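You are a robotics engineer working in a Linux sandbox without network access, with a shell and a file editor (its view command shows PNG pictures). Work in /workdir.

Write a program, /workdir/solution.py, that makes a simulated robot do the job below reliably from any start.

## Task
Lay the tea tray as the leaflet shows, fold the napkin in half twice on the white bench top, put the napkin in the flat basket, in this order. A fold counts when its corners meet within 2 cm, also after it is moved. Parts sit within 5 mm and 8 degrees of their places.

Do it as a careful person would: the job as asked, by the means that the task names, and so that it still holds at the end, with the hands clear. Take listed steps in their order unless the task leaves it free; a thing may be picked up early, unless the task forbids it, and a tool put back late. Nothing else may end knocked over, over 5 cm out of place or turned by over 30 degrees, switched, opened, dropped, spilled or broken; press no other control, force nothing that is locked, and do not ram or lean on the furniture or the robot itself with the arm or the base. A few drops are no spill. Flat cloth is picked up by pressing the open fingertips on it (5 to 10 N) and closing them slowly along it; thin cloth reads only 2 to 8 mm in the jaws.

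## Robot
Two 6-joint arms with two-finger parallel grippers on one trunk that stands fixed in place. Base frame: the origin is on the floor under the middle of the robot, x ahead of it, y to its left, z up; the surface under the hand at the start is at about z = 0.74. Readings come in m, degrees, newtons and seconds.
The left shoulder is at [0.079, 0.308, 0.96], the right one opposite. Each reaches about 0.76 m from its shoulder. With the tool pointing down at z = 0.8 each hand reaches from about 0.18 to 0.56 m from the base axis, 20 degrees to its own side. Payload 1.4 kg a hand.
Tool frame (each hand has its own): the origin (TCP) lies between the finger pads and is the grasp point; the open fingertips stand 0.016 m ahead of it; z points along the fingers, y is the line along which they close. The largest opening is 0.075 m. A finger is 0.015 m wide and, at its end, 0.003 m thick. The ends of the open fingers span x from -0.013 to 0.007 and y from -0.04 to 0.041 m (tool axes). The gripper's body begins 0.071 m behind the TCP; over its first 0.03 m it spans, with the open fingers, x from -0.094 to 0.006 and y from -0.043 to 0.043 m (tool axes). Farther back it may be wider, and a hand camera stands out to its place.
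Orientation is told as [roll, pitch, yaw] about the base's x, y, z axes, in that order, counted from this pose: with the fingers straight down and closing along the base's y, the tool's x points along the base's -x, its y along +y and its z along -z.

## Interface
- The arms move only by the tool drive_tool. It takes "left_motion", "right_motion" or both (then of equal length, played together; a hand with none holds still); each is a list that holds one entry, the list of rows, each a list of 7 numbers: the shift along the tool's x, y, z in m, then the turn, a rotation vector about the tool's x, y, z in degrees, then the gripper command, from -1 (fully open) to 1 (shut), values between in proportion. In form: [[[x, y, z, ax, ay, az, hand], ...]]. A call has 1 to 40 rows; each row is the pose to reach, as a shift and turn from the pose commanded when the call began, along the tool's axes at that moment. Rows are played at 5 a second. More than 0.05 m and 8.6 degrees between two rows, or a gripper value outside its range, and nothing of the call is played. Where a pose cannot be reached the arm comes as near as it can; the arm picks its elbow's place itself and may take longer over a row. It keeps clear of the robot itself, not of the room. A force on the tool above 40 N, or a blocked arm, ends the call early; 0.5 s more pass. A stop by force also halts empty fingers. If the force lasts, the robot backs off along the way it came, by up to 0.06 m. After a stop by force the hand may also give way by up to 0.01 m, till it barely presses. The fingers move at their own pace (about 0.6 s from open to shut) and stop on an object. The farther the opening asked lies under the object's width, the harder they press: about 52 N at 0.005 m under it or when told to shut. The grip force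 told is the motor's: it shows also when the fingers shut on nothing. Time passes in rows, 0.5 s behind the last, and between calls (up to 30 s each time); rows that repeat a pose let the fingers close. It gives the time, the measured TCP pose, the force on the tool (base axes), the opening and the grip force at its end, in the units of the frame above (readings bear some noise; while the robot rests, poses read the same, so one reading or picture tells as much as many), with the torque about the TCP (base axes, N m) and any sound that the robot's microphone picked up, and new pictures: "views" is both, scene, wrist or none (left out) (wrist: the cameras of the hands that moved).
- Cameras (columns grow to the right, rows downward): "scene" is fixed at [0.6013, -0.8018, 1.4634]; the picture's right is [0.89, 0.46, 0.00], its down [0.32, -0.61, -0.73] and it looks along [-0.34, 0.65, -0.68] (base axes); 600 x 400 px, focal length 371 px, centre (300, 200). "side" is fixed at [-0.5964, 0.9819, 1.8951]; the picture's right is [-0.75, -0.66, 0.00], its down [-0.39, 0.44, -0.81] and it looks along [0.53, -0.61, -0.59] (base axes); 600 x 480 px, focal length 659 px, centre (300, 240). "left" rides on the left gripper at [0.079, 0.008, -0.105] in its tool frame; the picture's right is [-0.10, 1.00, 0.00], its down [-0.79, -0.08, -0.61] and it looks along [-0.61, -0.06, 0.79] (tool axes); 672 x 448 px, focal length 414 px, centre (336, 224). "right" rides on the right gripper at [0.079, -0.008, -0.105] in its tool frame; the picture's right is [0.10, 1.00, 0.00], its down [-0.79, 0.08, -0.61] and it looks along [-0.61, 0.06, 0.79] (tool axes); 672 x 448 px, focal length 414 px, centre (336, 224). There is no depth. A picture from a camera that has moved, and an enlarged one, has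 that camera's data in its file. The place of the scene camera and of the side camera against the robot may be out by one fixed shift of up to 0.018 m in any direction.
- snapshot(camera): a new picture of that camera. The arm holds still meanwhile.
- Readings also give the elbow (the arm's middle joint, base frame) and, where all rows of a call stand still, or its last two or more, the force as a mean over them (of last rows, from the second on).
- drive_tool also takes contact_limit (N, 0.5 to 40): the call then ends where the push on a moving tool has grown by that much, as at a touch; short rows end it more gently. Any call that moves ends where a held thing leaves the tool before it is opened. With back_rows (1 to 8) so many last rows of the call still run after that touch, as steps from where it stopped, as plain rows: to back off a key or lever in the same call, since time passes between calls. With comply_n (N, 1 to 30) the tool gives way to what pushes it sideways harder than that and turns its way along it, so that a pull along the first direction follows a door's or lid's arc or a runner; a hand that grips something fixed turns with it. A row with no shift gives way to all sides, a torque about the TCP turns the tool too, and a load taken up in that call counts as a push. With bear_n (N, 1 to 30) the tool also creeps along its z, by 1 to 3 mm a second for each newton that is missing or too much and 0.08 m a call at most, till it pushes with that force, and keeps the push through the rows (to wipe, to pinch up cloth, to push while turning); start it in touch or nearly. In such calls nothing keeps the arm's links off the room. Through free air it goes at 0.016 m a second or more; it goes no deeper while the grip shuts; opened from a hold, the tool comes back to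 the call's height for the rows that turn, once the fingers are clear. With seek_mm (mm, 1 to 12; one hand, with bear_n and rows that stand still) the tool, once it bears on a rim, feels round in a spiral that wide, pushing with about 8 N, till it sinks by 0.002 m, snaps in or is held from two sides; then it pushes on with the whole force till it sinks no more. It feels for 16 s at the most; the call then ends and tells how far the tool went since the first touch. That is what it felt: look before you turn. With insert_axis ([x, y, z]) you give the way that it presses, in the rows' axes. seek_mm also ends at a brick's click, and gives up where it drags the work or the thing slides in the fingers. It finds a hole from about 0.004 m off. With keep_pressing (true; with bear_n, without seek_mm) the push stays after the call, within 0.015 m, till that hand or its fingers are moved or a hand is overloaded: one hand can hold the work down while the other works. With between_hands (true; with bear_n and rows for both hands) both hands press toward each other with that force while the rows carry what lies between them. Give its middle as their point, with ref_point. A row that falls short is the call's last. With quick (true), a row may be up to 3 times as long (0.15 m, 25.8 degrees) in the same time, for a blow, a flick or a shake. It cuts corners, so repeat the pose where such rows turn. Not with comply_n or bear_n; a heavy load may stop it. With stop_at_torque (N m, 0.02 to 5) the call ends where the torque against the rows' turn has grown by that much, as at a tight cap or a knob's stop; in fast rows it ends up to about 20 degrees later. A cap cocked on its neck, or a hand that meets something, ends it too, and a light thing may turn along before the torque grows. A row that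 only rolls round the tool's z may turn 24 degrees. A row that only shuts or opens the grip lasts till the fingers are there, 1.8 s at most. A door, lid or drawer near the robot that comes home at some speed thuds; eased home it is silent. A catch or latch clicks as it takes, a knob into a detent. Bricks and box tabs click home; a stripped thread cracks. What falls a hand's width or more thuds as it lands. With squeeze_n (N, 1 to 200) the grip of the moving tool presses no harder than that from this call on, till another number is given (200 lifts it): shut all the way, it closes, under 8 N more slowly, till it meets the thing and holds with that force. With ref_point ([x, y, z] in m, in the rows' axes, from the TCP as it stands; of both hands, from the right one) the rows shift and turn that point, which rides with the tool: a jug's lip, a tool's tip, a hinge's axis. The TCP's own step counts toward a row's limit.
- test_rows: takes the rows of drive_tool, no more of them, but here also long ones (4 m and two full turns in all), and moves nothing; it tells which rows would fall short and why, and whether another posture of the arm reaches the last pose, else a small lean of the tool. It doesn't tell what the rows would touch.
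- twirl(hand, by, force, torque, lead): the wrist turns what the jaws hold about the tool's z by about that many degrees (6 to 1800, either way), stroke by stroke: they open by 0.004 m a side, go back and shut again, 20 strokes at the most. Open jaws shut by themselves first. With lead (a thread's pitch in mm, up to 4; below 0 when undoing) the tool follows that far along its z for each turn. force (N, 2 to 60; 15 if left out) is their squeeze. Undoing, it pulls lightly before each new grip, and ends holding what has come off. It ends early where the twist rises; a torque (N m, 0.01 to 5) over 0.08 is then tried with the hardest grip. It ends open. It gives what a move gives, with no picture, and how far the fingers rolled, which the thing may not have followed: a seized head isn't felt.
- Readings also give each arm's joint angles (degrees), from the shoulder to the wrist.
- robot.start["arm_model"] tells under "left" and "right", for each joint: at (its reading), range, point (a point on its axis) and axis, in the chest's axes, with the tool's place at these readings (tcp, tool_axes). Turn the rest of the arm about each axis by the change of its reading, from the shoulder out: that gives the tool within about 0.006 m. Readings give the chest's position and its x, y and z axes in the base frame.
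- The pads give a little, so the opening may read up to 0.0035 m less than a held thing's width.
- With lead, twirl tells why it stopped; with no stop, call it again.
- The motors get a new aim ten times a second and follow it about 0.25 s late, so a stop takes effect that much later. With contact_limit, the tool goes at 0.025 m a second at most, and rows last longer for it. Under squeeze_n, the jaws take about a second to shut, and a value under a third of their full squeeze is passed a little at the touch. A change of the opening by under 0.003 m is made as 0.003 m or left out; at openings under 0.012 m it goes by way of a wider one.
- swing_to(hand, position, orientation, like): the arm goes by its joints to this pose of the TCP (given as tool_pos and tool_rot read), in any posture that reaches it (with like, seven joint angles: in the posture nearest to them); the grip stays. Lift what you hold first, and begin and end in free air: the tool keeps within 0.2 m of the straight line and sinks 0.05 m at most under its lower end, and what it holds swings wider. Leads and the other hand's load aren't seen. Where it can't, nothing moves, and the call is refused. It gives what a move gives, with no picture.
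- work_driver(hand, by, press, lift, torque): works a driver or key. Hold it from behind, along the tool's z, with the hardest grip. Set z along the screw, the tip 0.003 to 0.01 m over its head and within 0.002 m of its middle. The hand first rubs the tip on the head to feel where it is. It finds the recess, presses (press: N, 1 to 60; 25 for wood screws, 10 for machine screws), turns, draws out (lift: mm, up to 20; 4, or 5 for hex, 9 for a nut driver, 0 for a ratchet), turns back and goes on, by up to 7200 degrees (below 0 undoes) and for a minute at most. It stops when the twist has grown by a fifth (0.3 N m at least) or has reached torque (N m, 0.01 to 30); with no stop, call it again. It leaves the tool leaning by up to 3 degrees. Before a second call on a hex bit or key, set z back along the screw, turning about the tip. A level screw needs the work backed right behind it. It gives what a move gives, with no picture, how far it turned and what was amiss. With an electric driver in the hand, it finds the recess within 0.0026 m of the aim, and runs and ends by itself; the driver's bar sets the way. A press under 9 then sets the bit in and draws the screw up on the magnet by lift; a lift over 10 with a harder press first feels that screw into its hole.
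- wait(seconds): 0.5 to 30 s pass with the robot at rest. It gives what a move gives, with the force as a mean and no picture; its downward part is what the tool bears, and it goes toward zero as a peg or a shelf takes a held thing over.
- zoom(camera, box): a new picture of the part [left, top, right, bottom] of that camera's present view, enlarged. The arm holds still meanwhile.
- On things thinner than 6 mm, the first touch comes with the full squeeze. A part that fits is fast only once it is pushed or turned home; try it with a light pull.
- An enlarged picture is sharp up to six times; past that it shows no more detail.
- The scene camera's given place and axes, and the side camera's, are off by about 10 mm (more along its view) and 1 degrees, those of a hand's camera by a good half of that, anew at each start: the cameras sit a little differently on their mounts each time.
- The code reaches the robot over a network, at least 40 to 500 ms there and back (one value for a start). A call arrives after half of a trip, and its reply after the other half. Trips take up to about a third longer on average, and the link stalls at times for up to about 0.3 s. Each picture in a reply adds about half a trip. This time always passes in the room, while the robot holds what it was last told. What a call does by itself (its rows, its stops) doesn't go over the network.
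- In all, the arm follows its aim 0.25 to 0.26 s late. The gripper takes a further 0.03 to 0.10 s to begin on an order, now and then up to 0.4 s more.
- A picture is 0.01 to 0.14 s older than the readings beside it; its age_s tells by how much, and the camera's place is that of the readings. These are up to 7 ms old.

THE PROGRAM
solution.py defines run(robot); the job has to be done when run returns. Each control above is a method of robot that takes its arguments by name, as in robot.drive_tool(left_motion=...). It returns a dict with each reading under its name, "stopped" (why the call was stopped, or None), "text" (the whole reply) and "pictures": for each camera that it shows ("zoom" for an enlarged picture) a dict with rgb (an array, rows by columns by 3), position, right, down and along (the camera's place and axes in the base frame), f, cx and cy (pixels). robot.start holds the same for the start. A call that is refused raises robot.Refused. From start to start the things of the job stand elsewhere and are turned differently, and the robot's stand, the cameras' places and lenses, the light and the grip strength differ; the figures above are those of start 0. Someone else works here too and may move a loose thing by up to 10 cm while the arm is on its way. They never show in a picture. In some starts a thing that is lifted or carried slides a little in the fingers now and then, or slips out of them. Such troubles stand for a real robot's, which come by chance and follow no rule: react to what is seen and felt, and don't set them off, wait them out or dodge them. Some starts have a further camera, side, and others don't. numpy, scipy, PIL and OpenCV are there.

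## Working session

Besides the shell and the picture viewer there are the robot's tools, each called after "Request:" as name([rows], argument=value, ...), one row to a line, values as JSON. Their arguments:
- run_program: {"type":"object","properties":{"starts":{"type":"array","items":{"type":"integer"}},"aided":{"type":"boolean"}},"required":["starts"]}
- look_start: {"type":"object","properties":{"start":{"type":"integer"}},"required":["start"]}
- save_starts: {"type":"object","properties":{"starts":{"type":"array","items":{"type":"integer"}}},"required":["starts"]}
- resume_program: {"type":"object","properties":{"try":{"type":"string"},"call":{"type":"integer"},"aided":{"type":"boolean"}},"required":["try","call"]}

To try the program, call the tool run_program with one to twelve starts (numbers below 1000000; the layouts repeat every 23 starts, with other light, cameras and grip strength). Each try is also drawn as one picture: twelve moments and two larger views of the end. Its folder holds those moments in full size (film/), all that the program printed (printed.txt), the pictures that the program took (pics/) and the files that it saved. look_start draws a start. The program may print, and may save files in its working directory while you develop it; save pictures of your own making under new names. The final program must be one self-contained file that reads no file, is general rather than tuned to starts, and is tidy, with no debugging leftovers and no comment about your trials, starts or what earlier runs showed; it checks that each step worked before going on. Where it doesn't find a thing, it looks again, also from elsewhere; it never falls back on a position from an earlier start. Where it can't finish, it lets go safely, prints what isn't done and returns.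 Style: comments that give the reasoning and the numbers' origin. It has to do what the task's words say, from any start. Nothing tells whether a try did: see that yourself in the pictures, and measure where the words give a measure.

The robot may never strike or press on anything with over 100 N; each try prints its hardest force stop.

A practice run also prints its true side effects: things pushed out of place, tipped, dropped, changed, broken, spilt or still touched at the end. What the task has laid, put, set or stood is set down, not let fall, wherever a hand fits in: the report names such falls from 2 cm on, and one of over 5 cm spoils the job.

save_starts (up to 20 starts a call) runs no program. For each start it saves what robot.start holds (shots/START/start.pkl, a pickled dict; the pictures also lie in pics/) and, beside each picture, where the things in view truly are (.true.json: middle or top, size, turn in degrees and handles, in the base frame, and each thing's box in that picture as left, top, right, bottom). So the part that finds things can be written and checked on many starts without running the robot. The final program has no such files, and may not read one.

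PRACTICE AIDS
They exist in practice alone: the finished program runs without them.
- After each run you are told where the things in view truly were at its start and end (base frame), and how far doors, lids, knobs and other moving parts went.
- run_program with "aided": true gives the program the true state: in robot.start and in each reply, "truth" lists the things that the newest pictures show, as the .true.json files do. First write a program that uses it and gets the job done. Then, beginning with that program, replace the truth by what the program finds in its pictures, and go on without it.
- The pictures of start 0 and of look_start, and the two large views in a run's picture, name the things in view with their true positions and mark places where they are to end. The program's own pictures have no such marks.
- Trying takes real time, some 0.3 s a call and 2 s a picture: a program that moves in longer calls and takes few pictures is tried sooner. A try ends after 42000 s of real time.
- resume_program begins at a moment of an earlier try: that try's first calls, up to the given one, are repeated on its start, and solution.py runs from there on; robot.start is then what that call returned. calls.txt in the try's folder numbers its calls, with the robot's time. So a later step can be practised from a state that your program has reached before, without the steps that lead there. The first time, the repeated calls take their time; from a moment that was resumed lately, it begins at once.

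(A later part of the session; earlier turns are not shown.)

View /workdir/v/a.png

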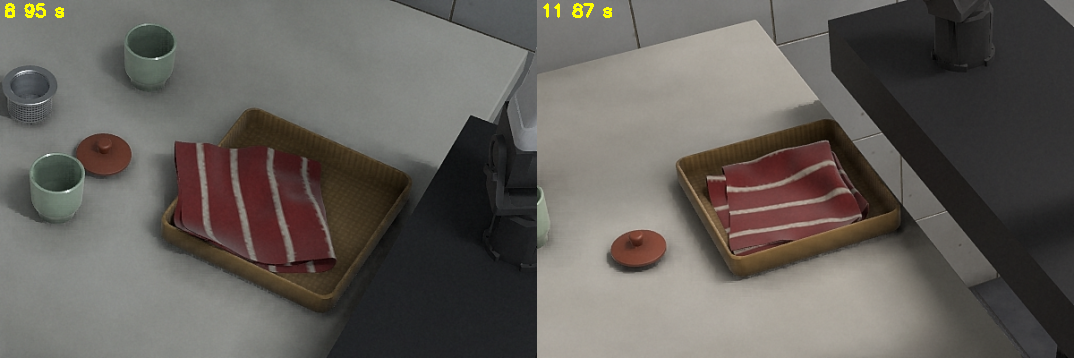

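```bash
cd /workdir; wc -l src/*.py exp/*.py; cat exp/grip.py
```

```text
    73 src/10_geometry.py
   147 src/20_arm.py
   103 src/25_body.py
   120 src/30_view.py
   243 src/35_calibrate.py
    98 src/40_shapes.py
   225 src/45_parts.py
    40 src/47_leaflet.py
   209 src/50_room.py
   113 src/60_survey.py
   385 src/70_tray.py
   144 src/80_napkin.py
    24 exp/a.py
    24 exp/b.py
    55 exp/base.py
    47 exp/c.py
     1 exp/cals.py
    16 exp/carry.py
    40 exp/common.py
    19 exp/d.py
    26 exp/devlog.py
    30 exp/e.py
    22 exp/f.py
   115 exp/fold.py
    11 exp/g.py
   111 exp/grip.py
    87 exp/h.py
   106 exp/i.py
    39 exp/j.py
    87 exp/k.py
    25 exp/kin.py
    11 exp/l.py
    98 exp/m.py
    58 exp/n.py
    30 exp/nap.py
    78 exp/o.py
    25 exp/p.py
   117 exp/pinch.py
    64 exp/q.py
    78 exp/r.py
    59 exp/s.py
   125 exp/t.py
    56 exp/tools.py
    84 exp/u.py
    12 exp/v.py
    45 exp/w.py
    62 exp/x.py
    98 exp/y.py
  3885 total
class Grip(namedtuple('Grip', 'arm tips way lean tilt spin')):
    """way: compass direction; lean: fingers toward way; tilt: fingers to the left of it; spin about the fingers, +-90 deg closes along way"""
    @property
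    def axes(self):
        return about_z(self.way) @ turn([0, -self.lean, 0]) @ turn([self.tilt, 0, 0]) @ FINGERS_DOWN @ about_z(self.spin)
    @property
    def upper(self):
        return about_z(self.way) @ turn([0, -self.lean, 0])[:, 0]
    def shifted(self, by):
        return self._replace(tips=self.tips + by)
    def opened(self, gap):
        """the lower (rear) fingertip stays"""
        return self.shifted(gap / 2 * self.upper)
    def backed(self, by):
        return self.shifted(-by * self.axes[:, 2])
    def posture(self, seed=None):
        axes = self.axes
        return self.arm.solve(self.tips - FINGERTIP * axes[:, 2], axes, seed)
    def reached(self, seed=None):
        """leans outward as far as reach demands"""
        across = flat(self.arm.bearing(self.tips)[0] - np.pi / 2)
        for lean in rad(np.arange(0, 25, 2)):
            axes = turn(lean * across) @ self.axes
            q = self.arm.solve(self.tips - FINGERTIP * axes[:, 2], axes, seed)
            if q is not None and q[2] > rad(33): return q
        return self.posture(seed)
def grip(arm, tips, way, lean, tilt, spin):
    return Grip(arm, tips, way, *rad([lean, tilt, spin]))
def move_pinches(room, stages, step=0.015, gaps=None, count=None, **options):
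    tracks = {g.arm: [g.arm.goal] for g in stages[0]}
    for before, after in zip(stages, stages[1:]):
        rows = count or 1 + int(max(max(np.linalg.norm(b.tips - a.tips) / step, np.linalg.norm(turn_of(b.axes @ a.axes.T)) / rad(6)) for a, b in zip(before, after)))
        for (a, b), t in product(zip(before, after), np.arange(1, rows + 1) / rows):
            tracks[a.arm].append(Grip(a.arm, *(x + t * (y - x) for x, y in zip(a[1:], b[1:]))).reached(tracks[a.arm][-1]))
            if tracks[a.arm][-1] is None:
                raise Trouble(f'the {a.arm.side} arm does not reach that far')
    return room.body.play({arm: track[1:] for arm, track in tracks.items()}, gaps, cloth=True, **options)
def rep(s,ps): trace(s,*[x for p in ps for x in (p.arm.side[0],((p.arm.tips()-p.tips)@about_z(p.way)*1e3).round(1),p.arm.force[2],p.arm.gap)])
WHY=[]
def plan(room, styles, least=.008):
    """styles: for each arm a list of (cost, stations); a station is (gap, grips to choose from)"""
    gauges={a:room.gauge(a,alone=True) for a in room.body.arms}; memo={}
    def fit(gap,g):
        key=(g.arm,gap,*np.round(np.r_[g.tips,g[2:]],4))
        if key not in memo:
            q=g.posture(); memo[key]=q is not None and q[2]>rad(36) and abs(q[5])<rad(112) and gauges[g.arm](q,gap)>.003 and (g,arm_balls(g.arm,q,gap))
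        return memo[key]
    def track(stations):
        found=[]
        for k,(gap,options) in enumerate(stations):
            found.append(next(filter(None,(fit(gap,g) for g in options)),None))
            if not found[-1]: WHY.append((options[0].arm.side[0],k)); return None
        return found
    ways=[]
    for style in styles:
        ways.append(list(islice(((c,t) for c,st in sorted(style,key=lambda o:o[0]) for t in [track(st)] if t),8)))
        if not ways[-1]: return None
    best,low=None,np.inf
    for choice in sorted(product(*ways),key=lambda ch:sum(c for c,_ in ch)):
        cost=sum(c for c,_ in choice)
        if cost>low: break
        stages=list(zip(*(t for _,t in choice))); space=min(between(s[0][1],s[1][1]) for s in stages) if len(choice)>1 else 1
        if space>least and cost+2500*max(0,.02-space)<low: best,low=[[g for g,_ in s] for s in stages],cost+2500*max(0,.02-space); plan.space=space
    if not best: WHY.append(('both',0))
    return best
class Strip(namedtuple('Strip','middle way')):
    """way: from the crease to the hems; along: to the left of it"""
    def at(self,along,across,z): return at_height(self.middle+along*flat(self.way+np.pi/2)+across*flat(self.way),BENCH+z)
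LAY=[(.205,.145),(.195,.127),(.11,.121),(.07,.10),(.035,.07),(.012,.035),(0,.01)]
def first_fold(room,napkin,strip):
    def style(arm,tilt,spin):
        def station(s,across,z,gap=0.): return gap,[grip(arm,s.at(.122*arm.sign,across,z),s.way,lean,tilt,spin) for lean in ((0,12,-12,24,-24,34) if z>.04 else (0,))]
        over=Strip(strip.at(0,LAY[0][0]-.055,0),strip.way); half=Strip((over.middle+napkin.middle)/2,(strip.way+napkin.way)/2)
        return abs(tilt)+20*(spin*arm.sign<0),[station(napkin,0,.001,.055),station(napkin,0,.07,.055),station(napkin,0,.145),station(half,0,.145)]+[station(strip,a-.055,z) for a,z in LAY]+[station(strip,-.077,.007,.04)]
    return plan(room,[[style(a,-t*np.sign(s),s) for t in range(-8,41,8) for s in (90,-90)] for a in room.body.arms])
class Flap(namedtuple('Flap','corner way mirror')):
    """u runs along the crease from the end that is lifted, v from the crease toward the hems (way); mirror 1: u is left of v. mm, degrees"""
    def at(self,u,v,z): return at_height(self.corner+(u*self.mirror*flat(self.way+np.pi/2)+v*flat(self.way))/1e3,BENCH+z/1e3)
    def grip(self,arm,u,v,z,way,lean,tilt,spin): m=self.mirror; return grip(arm,self.at(u,v,z),self.way+m*rad(way),lean,m*tilt,m*spin)
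    @property
    def u(self): return self.mirror*flat(self.way+np.pi/2)
    @property
    def v(self): return flat(self.way)
def flap_of(strip,m=1): return Flap(strip.at(-.152*m,-.073,0),strip.way,m)
FLIP_A=[(90,42,100,-25,50,0),(125,22,100,-8,55,-10),(175,18,92,0,55,-30),(220,16,66,0,52,-55),(255,16,42,0,48,-75),(283,16,24,0,45,-90)]
FLIP_B=[(62,122,55,40),(115,126,92,25),(172,128,92,10),(219,128,65,0),(254,128,38,0),(282,128,16,0)]
def second_fold(room,f,fin=(70,62,96),bite=(30,118,14)):
    A,B=room.body.arms[::f.mirror]
    def tube(way,tilt,last):
        low=f.grip(A,19,11,3,way,20,-tilt,90); op=low.shifted(.007*UP)
        st=[(.04,[op.shifted(-.02*f.v)]),(.04,[op]),(0.,[f.grip(A,28,20,45,way-10,35,-tilt*.8,65)]),(0.,[f.grip(A,50,45,80,-25,45,-10,35)])]+[(0.,[f.grip(A,*fin,w,l,0,0) for w,l in((-45,45),(-45,55),(-30,45))])]*3
        st+=[(0.,[f.grip(A,u,v,z,w,l+d,last*-s/90,s) for d in (0,-10)]) for u,v,z,w,l,s in FLIP_A]
        return abs(way)+tilt/2+abs(last)/2,st+[(.03,[st[-1][1][0].opened(.03).shifted(-.03*f.v+.006*UP)])]
    def hem(way,lean,spin,tilt):
        g=f.grip(B,*bite,way,lean,0,spin); out=g.shifted(-.04*f.u+.015*UP)
        st=[(.064,[out.shifted(.05*UP-.02*f.u)])]*5+[(.064,[out]),(.064,[g])]
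        st+=[(0.,[f.grip(B,u,v,z,90,l+d,-tilt,spin) for d in (0,10,20,30,38) if l+d<50]) for u,v,z,l in FLIP_B]
        return abs(way-90)/2+abs(lean-40)+abs(spin-140)/2+abs(tilt)/2,st+[(.04,[x.shifted(.02*f.u+.015*f.v) for x in st[-1][1]])]
    st=plan(room,[[tube(w,t,l) for w in(0,-15) for t in (12,25,35) for l in (0,-12,12)],[hem(w,l,s,t) for w in (90,70) for l in (40,28) for s in (140,120) for t in (0,12,24)]])
    return st
def free_room(room,middle,ang,half,near):
    t=np.linspace(-1,1,25); P=np.vstack([np.c_[t,0*t+s][:,::w] for s in(-1,1) for w in(-1,1)])*half@about_z(ang)[:2,:2].T+middle[:2]; P=np.insert(P,2,BENCH,axis=1)
    gaps=[(abs(m.local(P)[:,:2])-h).max(axis=1).min() for m,h in((room.tray,TRAY_HALF),(room.basket,BASKET_HALF))]
    gaps+=[cdist(P[:,:2],p.at(p.kind.shape.skin[::5])[:,:2]).min() for p in room.parts]
    return min(*gaps,P[:,0].min()-near+.015)
def strips(room,napkin):
    out=[]
    for x,y,way in product(np.arange(.40,.50,.015),np.arange(-.16,.11,.015),rad([0,-8,-16,-24,-32,8,16])):
        s=Strip(np.array([x,y,BENCH]),way); free=min(free_room(room,s.middle,way,np.array([.08,.152]),0),free_room(room,s.at(0,.1,0),way,np.array([.05,.152]),0)+.01)
        if free>.008: out.append((abs(x-.435)+.5*abs(y+.02+.12*-way)+.1*abs(way+.12)+2*max(0,.035-free),s))
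    return [s for _,s in sorted(out,key=lambda o:o[0])]
```

```bash
cd /workdir; cat exp/fold.py exp/tools.py
```

```text
def rep(s,ps): trace(s,*[x for p in ps for x in (p.arm.side[0],int(round(np.degrees(p.tilt))),((p.arm.tips()-p.tips)@np.c_[np.cross(p.inward,UP),p.inward,UP]*1e3).round(1),'roll %.1f'%np.degrees(np.arcsin(p.arm.pose()[1][:,1]@UP*np.sign(p.arm.pose()[1][:,1]@p.inward))),p.arm.force[2],p.arm.gap)])
def raised(ps,by): return [p.shifted(by*UP) for p in ps]
def move(room,stages,*a,**k):
    if not move_pinches(room,stages,*a,**k): trace('stopped',LOG[0].last['stopped']); raise Trouble('stopped')
    return stages[-1]
def descend(room,ps):
    room.body.settle([p.arm for p in ps],.001,3); move(room,[raised(ps,.012),raised(ps,-.004)],.004)
def approach(room,ps,gap,down=True):
    B=room.body; up=raised(ps,.05)
    if len(ps)==1: room.park(B.other(ps[0].arm))
    order=sorted(up,key=lambda p:-room.gauge(p.arm)(p.posture(),gap))
    if len(ps)>1 and room.gauge(order[0].arm)(order[0].posture(),gap)<.015: room.park(order[1].arm)
    for p in order:
        if not room.go(p.arm,p.posture(),gap): raise Trouble('no way to hover')
    move(room,[up,raised(ps,.012)],.012)
    if down: descend(room,ps)
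def bear(room,ps,force,pushes=None):
    """press; the goal's height follows the reading"""
    pushes=pushes or {p.arm:0. for p in ps}
    for k in range(4):
        if k and all(abs(p.arm.force[2]-force)<2 for p in ps): break
        level=[p._replace(tips=at_height(p.tips,p.arm.tips()[2]-.001)) for p in ps]
        more={p.arm:float(np.clip(pushes[p.arm]+force-p.arm.force[2],0,20)) for p in ps}
        n=4+int(max(abs(more[a]-pushes[a]) for a in more)>6)
        drags={p.arm:p.arm.drag for p in ps}
        for p in level: p.arm.goal=p.posture(p.arm.goal)
        move(room,[level,level],count=n,pushes={a:np.r_[np.linspace(pushes[a],more[a],n-1)[1:],more[a],more[a]] for a in more},squeeze_n=200)
        ps,pushes=level,more
    return [p._replace(tips=at_height(p.tips,p.arm.tips()[2]-.001)) for p in ps],pushes
def ease_off(room,ps,pushes):
    move(room,[ps,ps],count=3,pushes={a:v*np.array([.66,.33,0]) for a,v in pushes.items()},squeeze_n=200)
    room.floor={**getattr(room,'floor',{}),**{p.arm:p.arm.tips()[2]-.001 for p in ps}}
    return move(room,[ps,raised(ps,.012)],.004)
def nip(room,ps,force,squeeze=30):
    for _ in range(3):
        ps,pushes=bear(room,ps,force); rep('press',ps)
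        if move_pinches(room,[ps,ps],count=1,gaps={p.arm:0 for p in ps},pushes=pushes,squeeze_n=squeeze) and move_pinches(room,[ps,ps],count=3,pushes=pushes,squeeze_n=200): break
        for p in ps: p.arm.jaws=max(p.arm.gap,0)
        rep('halt',ps)
    rep('shut',ps); ps=ease_off(room,ps,pushes); trace('up',[p.arm.gap for p in ps]); return ps
def pinch_up(room,ps,gap,force=10,squeeze=30):
    approach(room,ps,gap); return nip(room,ps,force,squeeze)
def plough(room,ps,gap,force=9,style='step',step=.0022,most=10,share=1.):
    """ps: tips midway between the open fingers"""
    ps=[p._replace(roll=np.arcsin(step/gap)) for p in ps]; approach(room,ps,gap); ps,pushes=bear(room,ps,force); rep('press',ps); start=ps
    def at(g):
        roll=min(np.arcsin(step/max(g,.008)),rad(most))
        return [p._replace(roll=roll,tips=p.tips+share*(gap-g)/2*p.inward+(g*np.sin(roll)-step)/2*UP) for p in start]
    if style=='step':
        now=gap
        for _ in range(4):
            gs=np.linspace(now,.013,max(2,int((now-.013)/.004)+1))
            if now<.016 or move_pinches(room,[at(g) for g in gs],count=1,gaps={p.arm:np.r_[gs[1:]] for p in ps},pushes=pushes): break
            now=max(p.arm.gap for p in ps); rep('halt',ps); pushes=bear(room,at(now),force)[1]
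        rep('13',at(.013)); nap(LOG[0],'ploughed')
        move(room,[at(.013),at(.004)],count=1,gaps={p.arm:0 for p in ps},pushes=pushes,squeeze_n=30)
    else:
        gs=np.r_[np.linspace(gap,.004,4),.004,.004]
        move(room,[at(g) for g in gs],count=1,gaps={p.arm:[gap,0,0,0,0] for p in ps},pushes=pushes,squeeze_n=30)
    ps=at(.004); rep('shut',ps); ps=ease_off(room,ps,pushes); trace('up',[p.arm.gap for p in ps]); return ps

FREE=(0,12,-12,24,-24,34,-34)
def plan(room,marks,half,gap,limit=113):
    """marks: (middle with height, angle, rolls); constant tilts"""
    arms=room.body.arms; G={a:room.gauge(a,alone=True) for a in arms}; memo={}
    def way(a,tilt,side):
        if (a,tilt,side) not in memo:
            found=[]; last=0
            for k,(mid,ang,rolls) in enumerate(marks):
                for roll in sorted(rolls,key=lambda r:abs(r-rolls[0])+abs(r-last)*.5):
                    p=Pinch(a,mid+a.sign*half*flat(ang+np.pi/2),ang-side*np.pi/2,side,rad(tilt),rad(roll)); q=p.posture()
                    if q is not None and q[2]>rad(38) and abs(q[5])<rad(limit) and G[a](q,gap if k==0 else 0.)>.003: found.append((p,arm_balls(a,q,gap if k==0 else .03))); last=roll; break
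                else: found=None; break
            memo[a,tilt,side]=found
        return memo[a,tilt,side]
    for sides,t in product(((1,-1),(1,1),(-1,-1))[:1 if half<.08 else 3],sorted(product((0,8,16,24,32,40),repeat=2),key=lambda t:np.hypot(*t))):
        if half<.08 and sum(t)<40: continue
        if any(abs(wrapped(ang-s*np.pi/2-a.bearing(mid+a.sign*half*flat(ang+np.pi/2))[0]))>rad(140) for a,s in zip(arms,sides) for mid,ang,_ in marks): continue
        l=way(arms[0],t[0],sides[0]); r=l and way(arms[1],t[1],sides[1])
        if r and min(between(x[1],y[1]) for x,y in zip(l,r))>.01: return [(x[0],y[0]) for x,y in zip(l,r)]
def floored(room,st): return [[p.shifted((room.floor[p.arm]-BENCH)*UP) for p in ps] for ps in st]
def lay_marks(middle,ang,d,L=.133):
    u=d*flat(ang); end=middle+(L-.076)*u
    return [(at_height(end-a*u,BENCH+z),ang,FREE if z>.03 else (0,)) for a,z in [(L+.034,L+.014),(L+.019,L+.004),(L-.006,L-.006),(L-.041,L-.034),(.025,.045),(.01,.018),(0,.01)]]
def free_room(room,middle,ang,half,near):
    t=np.linspace(-1,1,25); P=np.vstack([np.c_[t,0*t+s][:,::w] for s in(-1,1) for w in(-1,1)])*half@about_z(ang)[:2,:2].T+middle[:2]; P=np.insert(P,2,BENCH,axis=1)
    gaps=[(abs(m.local(P)[:,:2])-h).max(axis=1).min() for m,h in((room.tray,TRAY_HALF),(room.basket,BASKET_HALF))]
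    gaps+=[cdist(P[:,:2],p.at(p.kind.shape.skin[::5])[:,:2]).min() for p in room.parts]
    return min(*gaps,P[:,0].min()-near+.015)
def end_mark(middle,ang,inside=.017):
    a2=ang-np.sign(ang)*np.pi/2; return at_height(middle-(.152-inside)*flat(a2),BENCH+.001),a2,(2,)
def plan_first(room,centre,ang0,half,ds=(-1,)):
    options=[(np.array([x,y,BENCH]),rad(al)*s) for al in(45,50,55,60,70) for s in(1,-1) for x in np.arange(.345,.44,.015) for y in centre[1]+np.arange(-.08,.081,.02)]
    options=[(abs(m[0]-.38)+.4*abs(m[1]+.04*np.sign(a))+.1*abs(abs(a)-rad(50+120*abs(centre[1])))+2*max(0,.03-s),m,a) for m,a in options for s in [free_room(room,m,a,np.array([.08,.152]),min(.235,centre[0]-.16))] if s>.008]
    for k,(_,m,a) in enumerate(sorted(options,key=lambda o:o[0])[:120]):
        if not all(plan(room,[(m+[x,y,.001],a-np.sign(a)*rad(90+2),(0,))],.055,.064,111) for x,y in((.012,.012),(.012,-.012),(-.012,0))): continue
        for d in ds:
            lay=lay_marks(m,a,d); top=at_height(centre,lay[0][0][2]); off=(lay[-1][0]+.022*d*flat(a),a,(0,)); first=(at_height(centre,BENCH+.001),ang0,(0,))
            if not plan(room,[first,off,lay[0]],half,.055): continue
            st=plan(room,[first,(at_height(centre,BENCH+.07),ang0,FREE)]+[(top+t*(lay[0][0]-top),ang0+t*(a-ang0),FREE) for t in(0,.5)]+lay+[off],half,.055)
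            if st: trace('FIRST',m,round(np.degrees(a)),d,k,[p.side for p in st[0]],[round(np.degrees(p.tilt)) for p in st[0]]); return st[:-1],m,a,d
    raise Trouble('no plan')
def let_go(room,ps,u,level,gap=.04,forward=.02):
    low=[p._replace(tips=at_height(p.tips,room.floor[p.arm]+level)) for p in ps]; move(room,[ps,low],.004)
    wide=[p.shifted((gap/2*np.cos(p.roll))*u+gap/2*abs(np.sin(p.roll))*UP) for p in low] if forward<=.02 else [p.shifted(gap/2*abs(np.sin(p.roll))*UP-gap/2*np.cos(p.roll)*u*.0) for p in low]
    gs=np.linspace(.012,gap,max(2,int(gap/.007))); move(room,[low,wide],count=len(gs),gaps={p.arm:gs for p in ps})
    if forward>.02: nap(LOG[0],'open'); wide=move(room,[wide,[p.shifted(forward*u) for p in wide]],.008)
    return move(room,[wide,raised(wide,.025)],.008)

def fingertip(room,arm,spot,u,reach=.03):
    G=room.gauge(arm,alone=True); home=heading(u)-arm.sign*np.pi/2*np.sign(u[0])
    for swing,tilt in sorted(product(range(-90,91,15),range(0,41,8)),key=lambda o:abs(o[0])+2*o[1]):
        p=Pinch(arm,spot,wrapped(home+rad(swing)),1,rad(tilt),0.); qs=[p.shifted(s).posture() for s in(reach*u,-reach*u,.06*UP)]
        if all(q is not None and q[2]>rad(44) and abs(q[5])<rad(110) and G(q,0.)>.003 for q in qs): return p
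    raise Trouble('no fingertip')
def state(robot,label,way=0.):
    C=nap(robot); t=[t for t in robot.last['truth'] if t['name']=='napkin'][0]
    trace(label,*[np.round((C[i]-C[0])@about_z(way)*1e3).astype(int) for i in (3,2,1)],'max %d top %d open %.2f'%(cdist(C,C).max()*1e3,(t['top_z']-BENCH)*1e3,t['lies_open']),(C[0]*1e3).round()); return C
def picture(robot,tag,at,arm=None):
    robot.tag=tag
    if arm: robot.snapshot(camera=arm.side)
    else: shot(robot,at,50)
    robot.tag=''
def jaws(room,before,after,first,last,**k):
    """change the opening in step with a move"""
    n=max(2,int(abs(last-first)/.008)+1); ts=np.linspace(0,1,n+1); k0=0
    at=lambda t:[Grip(a.arm,*(x+t*(y-x) for x,y in zip(a[1:],b[1:]))) for a,b in zip(before,after)]
    for _ in range(4):
        gs=first+ts[k0+1:]*(last-first)
        if move_pinches(room,[at(t) for t in ts[k0:]],count=1,gaps={g.arm:gs for g in before},**k): break
        trace('halt',LOG[0].last['stopped'][:30]); k0=int(np.clip(round((before[0].arm.gap-first)/(last-first)*n),0,n-1))
    return after
def shut(room,g,gap,to):
    jaws(room,[g],[to],gap,.012); move_pinches(room,[[to],[to]],count=1,gaps={g.arm:0},squeeze_n=30); move_pinches(room,[[to],[to]],count=2,squeeze_n=200)
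def hover(room,g,gap):
    if not room.go(g.arm,g.posture(),gap): raise Trouble('no way to hover')
def touch(room,g,gap):
    """the level at which this hand's lower fingertip reads on the bench; g is the open hand with that tip 2 mm up"""
    up=g.shifted(.04*UP); hover(room,up,gap); near=g.shifted(.008*UP); move(room,[[up],[near]],.012); room.body.settle([g.arm],.001,3)
    move(room,[[near],[g.shifted(-.008*UP)],[g.shifted(-.008*UP)]],.004); level=g.arm.tips()[2]-g.tips[2]+.002; trace('touch',g.arm.side,'%.1f'%(level*1e3),g.arm.force[2]); return level
def wedge(room,out,inn,gap,back):
    level=touch(room,out,gap); low=[g.shifted((level-.0035)*UP) for g in (out,inn)]; move(room,[[out.shifted(-.008*UP)],[low[0]],[low[1]]],.006); rep('wedged',low[1:])
    to=inn.shifted(level*UP-back*flat(inn.way)); shut(room,low[1],gap,to); return to,level
def strip_now(robot):
    C=nap(robot); u=unit(at_height(C[[0,3]].mean(0)-C[[1,2]].mean(0),0)); v=np.cross(u,UP); return Strip(at_height(C.mean(0)-.075*v,BENCH),heading(v))
def tell(robot,s,label):
    """corners in the strip's frame: u from the right end, v from the nose"""
    C=nap(robot); L=(C-s.at(-.152,-.073,0))@np.c_[flat(s.way+np.pi/2),flat(s.way),UP]*1e3
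    trace(label,*[f'{k}'+str(L[i].round().astype(int).tolist()).replace(' ','') for k,i in (('bR',1),('tR',2),('bL',0),('tL',3))],*['%.1f'%(a.gap*1e3) for a in ROOM[0].body.arms]); return C
ROOM=[None]
def guarded(body):
    def run(robot):
        robot,room,n=setup(robot); ROOM[0]=room
        try: body(robot,room,n)
        except Trouble as e:
            import traceback; trace('GAVE UP',e,[f.name+str(f.lineno) for f in traceback.extract_tb(e.__traceback__)])
        except Exception:
            import traceback; trace(traceback.format_exc()); print('CRASH')
        finally: save_room(robot,room)
    return run
def tube_grip(room,out,op,gap):
    """out: open hand beside the crease, op: over it; lower tip 3 mm up"""
    B=room.body; lv=touch(room,out.shifted(-.001*UP),gap); out,op=out.shifted(lv*UP),op.shifted(lv*UP)
    move(room,[[out.shifted(-.01*UP)],[out.shifted(.022*UP)],[op.shifted(.022*UP)],[op]],.008); B.settle([op.arm],.001,3)
    g=op.shifted(-gap/2*np.sin(op.lean)*UP); shut(room,op,gap,g); return g,lv
def centre_fold(robot,room,st,strip):
    C0=nap(robot); ps=pinch_up(room,st[0],.055); C=nap(robot); v=unit(C0[3]-C0[0])
    trace('draw',[int(round((C[i]-C0[i])@v*1e3*s)) for i,s in((0,1),(3,-1),(1,1),(2,-1))])
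    st=floored(room,st); move(room,[ps]+st[1:5],.014); move(room,[st[4]]*2,count=6)
    move(room,st[4:-1],.012); low=[g._replace(tips=at_height(g.tips,room.floor[g.arm]+.007)) for g in st[-2]]; move(room,[st[-2],low],.004)
    wide=jaws(room,low,[g.opened(-.04) for g in low],.005,.04); move(room,[wide,raised(wide,.05)],.01)
```

```bash
cd /workdir; cat exp/x.py
```

```text
STARTS='100 101 102 103 104 108 11 111 19 20'.split()
ARC=[(0,1),(.3,.87),(.6,.62),(.85,.33),(1,.1)]
def jaw(g):
    """toward the upper finger"""
    y=g.axes[:,1]; return y*np.sign(y[2])
def second_fold(room,f,kind,delta,shifts=(50,80,110)):
    A,B=room.body.arms[::f.mirror]; hA=133+delta; d=(28,38)[kind]; hB=152-d+delta; vB=(128,118)[kind]
    for shift in shifts:
        end=304-shift; apex=end-148; top=apex-58
        def tube(way,tilt,last,spin):
            op=f.grip(A,19,11,10,way,20,-tilt,90)
            st=[(.04,[op.shifted(-.02*f.v)]),(.04,[op]),(0.,[f.grip(A,28,20,45,way-10,35,-tilt*.8,65)]),(0.,[f.grip(A,50,45,80,-25,45,-10,35)])]+[(0.,[f.grip(A,70,62,96,w,l,0,0) for w,l in((-45,45),(-45,55),(-30,45))])]*3
            st+=[(0.,[f.grip(A,*((70,62,96),(55,48,72))[kind],w,l,0,0) for w,l in((-45,45),(-45,55),(-30,45))])]
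            st+=[(0.,[f.grip(A,u,v,z,w+e,l+c,0,0) for e in (0,-15) for c in (0,-10)]) for u,v,z,w,l in (((60+top)/2,42,112,-25,50),(top,22,hA,-8,55))]
            st+=[(0.,[f.grip(A,apex+a*129,22,max(z*hA,22),0,l+c,last*s,-spin*s) for c in (0,-10,-20)]) for (a,z),l,s in zip(ARC,(55,55,52,48,45),(.1,.4,.7,.9,1))]
            return abs(way)+tilt/2+abs(last)/2+(85-spin)/2,st+[(.03,[g.opened(.03).shifted(-.03*f.v+.006*UP) for g in st[-1][1]])]
        def hem(way,lean,sigma,tilt,last):
            if kind: g=f.grip(B,38,108,5,way,lean,0,90+sigma); to=g.shifted(.008*UP); g=g.shifted(.032*jaw(g))
            else: g=f.grip(B,30,118,19,way,lean,0,90+sigma); to=g.shifted(-.001*UP)
            out=g.shifted(-.045*f.u+(.015,.004)[kind]*UP)
            st=[(.064,[out.shifted(.05*UP-.02*f.u)])]*5+[(.064,[out]),(.064,[g]),(0.,[to])]
            st+=[(0.,[f.grip(B,u,v,z,90,l+c,-t,90+sigma) for t in (0,12,24) for c in (0,10,20)]) for u,v,z,l in (((25+top)/2,120,60,35),(top,vB,hB,20))]
            st+=[(0.,[f.grip(B,apex+a*(148-d),vB,max(z*hB,9),90,15+k*(last-15)+c,-tilt*t,90+sigma*(1-2*k)) for c in ((0,8,16,24) if k<1 else (0,)) for t in (k,.5+k/2,1,1.3)[:3+(k<1)]]) for (a,z),k in zip(ARC,(0,.15,.45,.85,1))]
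            return abs(way-90)/2+abs(lean-(45,55)[kind])+abs(sigma-(40,15)[kind])/2+abs(tilt-(22,10)[kind])/3+abs(last+28),st+[(.016,[x.backed(.04) for x in st[-1][1]])]
        st=plan(room,[[tube(w,t,l,s) for s in (85,70,55) for w in(0,-15) for t in (12,25,35) for l in (0,-12,12)],[hem(w,l,s,t,e) for w in (90,70) for l in ((45,35),(55,45))[kind] for s in ((40,),(15,))[kind] for t in (10,22,34) for e in (-28,-18,-8,2)]])
        if st and (st[-2][1].lean<rad(-5) or shift==shifts[-1]): return st,end
def fold2(robot,room,s,st,end,kind):
    B=room.body; A,H=B.arms; f=flap_of(s); d=lambda g:np.degrees(g[3:]).round().astype(int); F=np.c_[f.u,f.v,UP]*1e3
    trace('SECOND',kind,end,s.middle,'A',d(st[0][0]),d(st[-2][0]),'B',d(st[6][1]),d(st[-2][1]),'sp %d'%(plan.space*1e3))
    room.park(H)
    for drop in (.002,.004):
        a,lv=tube_grip(room,st[0][0],st[1][0].shifted(-drop*UP),.04)
        if A.gap>.0008: break
        trace('empty'); jaws(room,[a],[a.opened(.04)],.004,.04); move(room,[[a.opened(.04)],[a.opened(.04).shifted(.04*UP)]])
    else: raise Trouble('empty')
    st=[[x.shifted(lv*UP),y.shifted((room.floor[H]-BENCH+.001)*UP)] for x,y in st]
    move(room,[[a]]+[x[:1] for x in st[2:5]],.012); B.settle([A],.002,2); tell(robot,s,'fin')
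    hover(room,st[4][1],.064); move(room,[st[4][1:],st[5][1:]],.012); B.settle([H],.0015,2); picture(robot,'enter',0,H); move(room,[st[5][1:],st[6][1:]],.008); B.settle([H],.0015,2)
    g=st[6][1]; move(room,[st[6],[st[7][0],g]],.012); shut(room,g,.064,st[7][1]); tell(robot,s,'grip')
    move(room,st[7:10],.012); tell(robot,s,'pull'); picture(robot,'flip',s.at(0,0,.04)); move(room,st[9:11],.012); C=tell(robot,s,'apex'); picture(robot,'flip',s.at(0,0,.04)); picture(robot,'grip',0,H); picture(robot,'grip',0,A)
    local=(C[1:3].mean(0)-H.tips())@H.pose()[1]; trace('rel',*[((C[k]-H.tips())@H.pose()[1]*1e3).round() for k in (1,2)])
    if max(np.linalg.norm(C[k]-H.tips()) for k in (1,2))>.065: raise Trouble('no grip')
    b=st[-2][1]; X=unit(at_height(b.axes[:,0],0)); W=np.cross(UP,X); W*=np.sign(W@f.u); N=at_height(C[[0,3]].mean(0),0)
    byA=at_height(N-f.at(end,148,0),0); byB=at_height(N-b.tips-local[0]*X-np.hypot(*local[1:])*W,0); trace('aim',(byA@F).round()[:2],(byB@F).round()[:2])
    byA+=min(0,(byB-byA)@f.v+.004)*f.v*0+max(0,(b.tips+byB-st[-2][0].tips-byA)@f.v-.104)*f.v
    rest=[[x.shifted(byA),y.shifted(byB if k else byA)] for k,(x,y) in enumerate(st[10:-1])]
    move(room,[st[10]]+rest[:3],.01); tell(robot,s,'mid'); picture(robot,'mid',0,H); picture(robot,'mid',0,A); move(room,rest[2:]+rest[-1:],.008); down=rest[-1]; tell(robot,s,'down'); rep('miss',down); picture(robot,'down',f.at(end-70,70,20)); picture(robot,'down',0,H)
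    a,=jaws(room,down[:1],[down[0].shifted(.008*jaw(down[0]))],.004,.02); out=a.shifted(-.035*f.v+.006*UP); move(room,[[a],[out]],.008); tell(robot,s,'A off')
    b=down[1]; wide=b.shifted(.004*jaw(b)); jaws(room,[b],[wide],.004,.016); tell(robot,s,'B open'); off=wide.shifted(.045*W+.01*UP) if kind else wide.backed(.045); move(room,[[wide],[off],[off.shifted(.03*UP+.01*f.v)]],.008)
    room.park(H); room.park(A); C=tell(robot,s,'PACKET'); trace('max %d'%(cdist(C,C).max()*1e3)); picture(robot,'packet',f.at(end-70,70,20))
@guarded
def run(robot,room,n):
    i=STARTS.index(n); kind,delta=i%2,(0,0,10,10,-10,-10,0,0,5,5)[i]; C=nap(robot); napkin=Strip(C.mean(0),heading((C[[3,2]]-C[[0,1]]).mean(0)))
    for strip in strips(room,napkin)[:150]:
        st=first_fold(room,napkin,strip); two=st and second_fold(room,flap_of(strip),kind,delta)
        if two: break
    else: raise Trouble('no plan')
    trace('FIRST',strip.middle,strip.way); centre_fold(robot,room,st,strip); s=strip_now(robot); tell(robot,s,'F1')
    st=second_fold(room,flap_of(s),kind,delta)
    if not st:
        trace('moved plan'); st=[[g._replace(tips=s.middle+about_z(s.way-strip.way)@(g.tips-strip.middle),way=g.way+s.way-strip.way) for g in gs] for gs in two[0]],two[1]
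    fold2(robot,room,s,*st,kind); carry(robot,room,s,.06)
```

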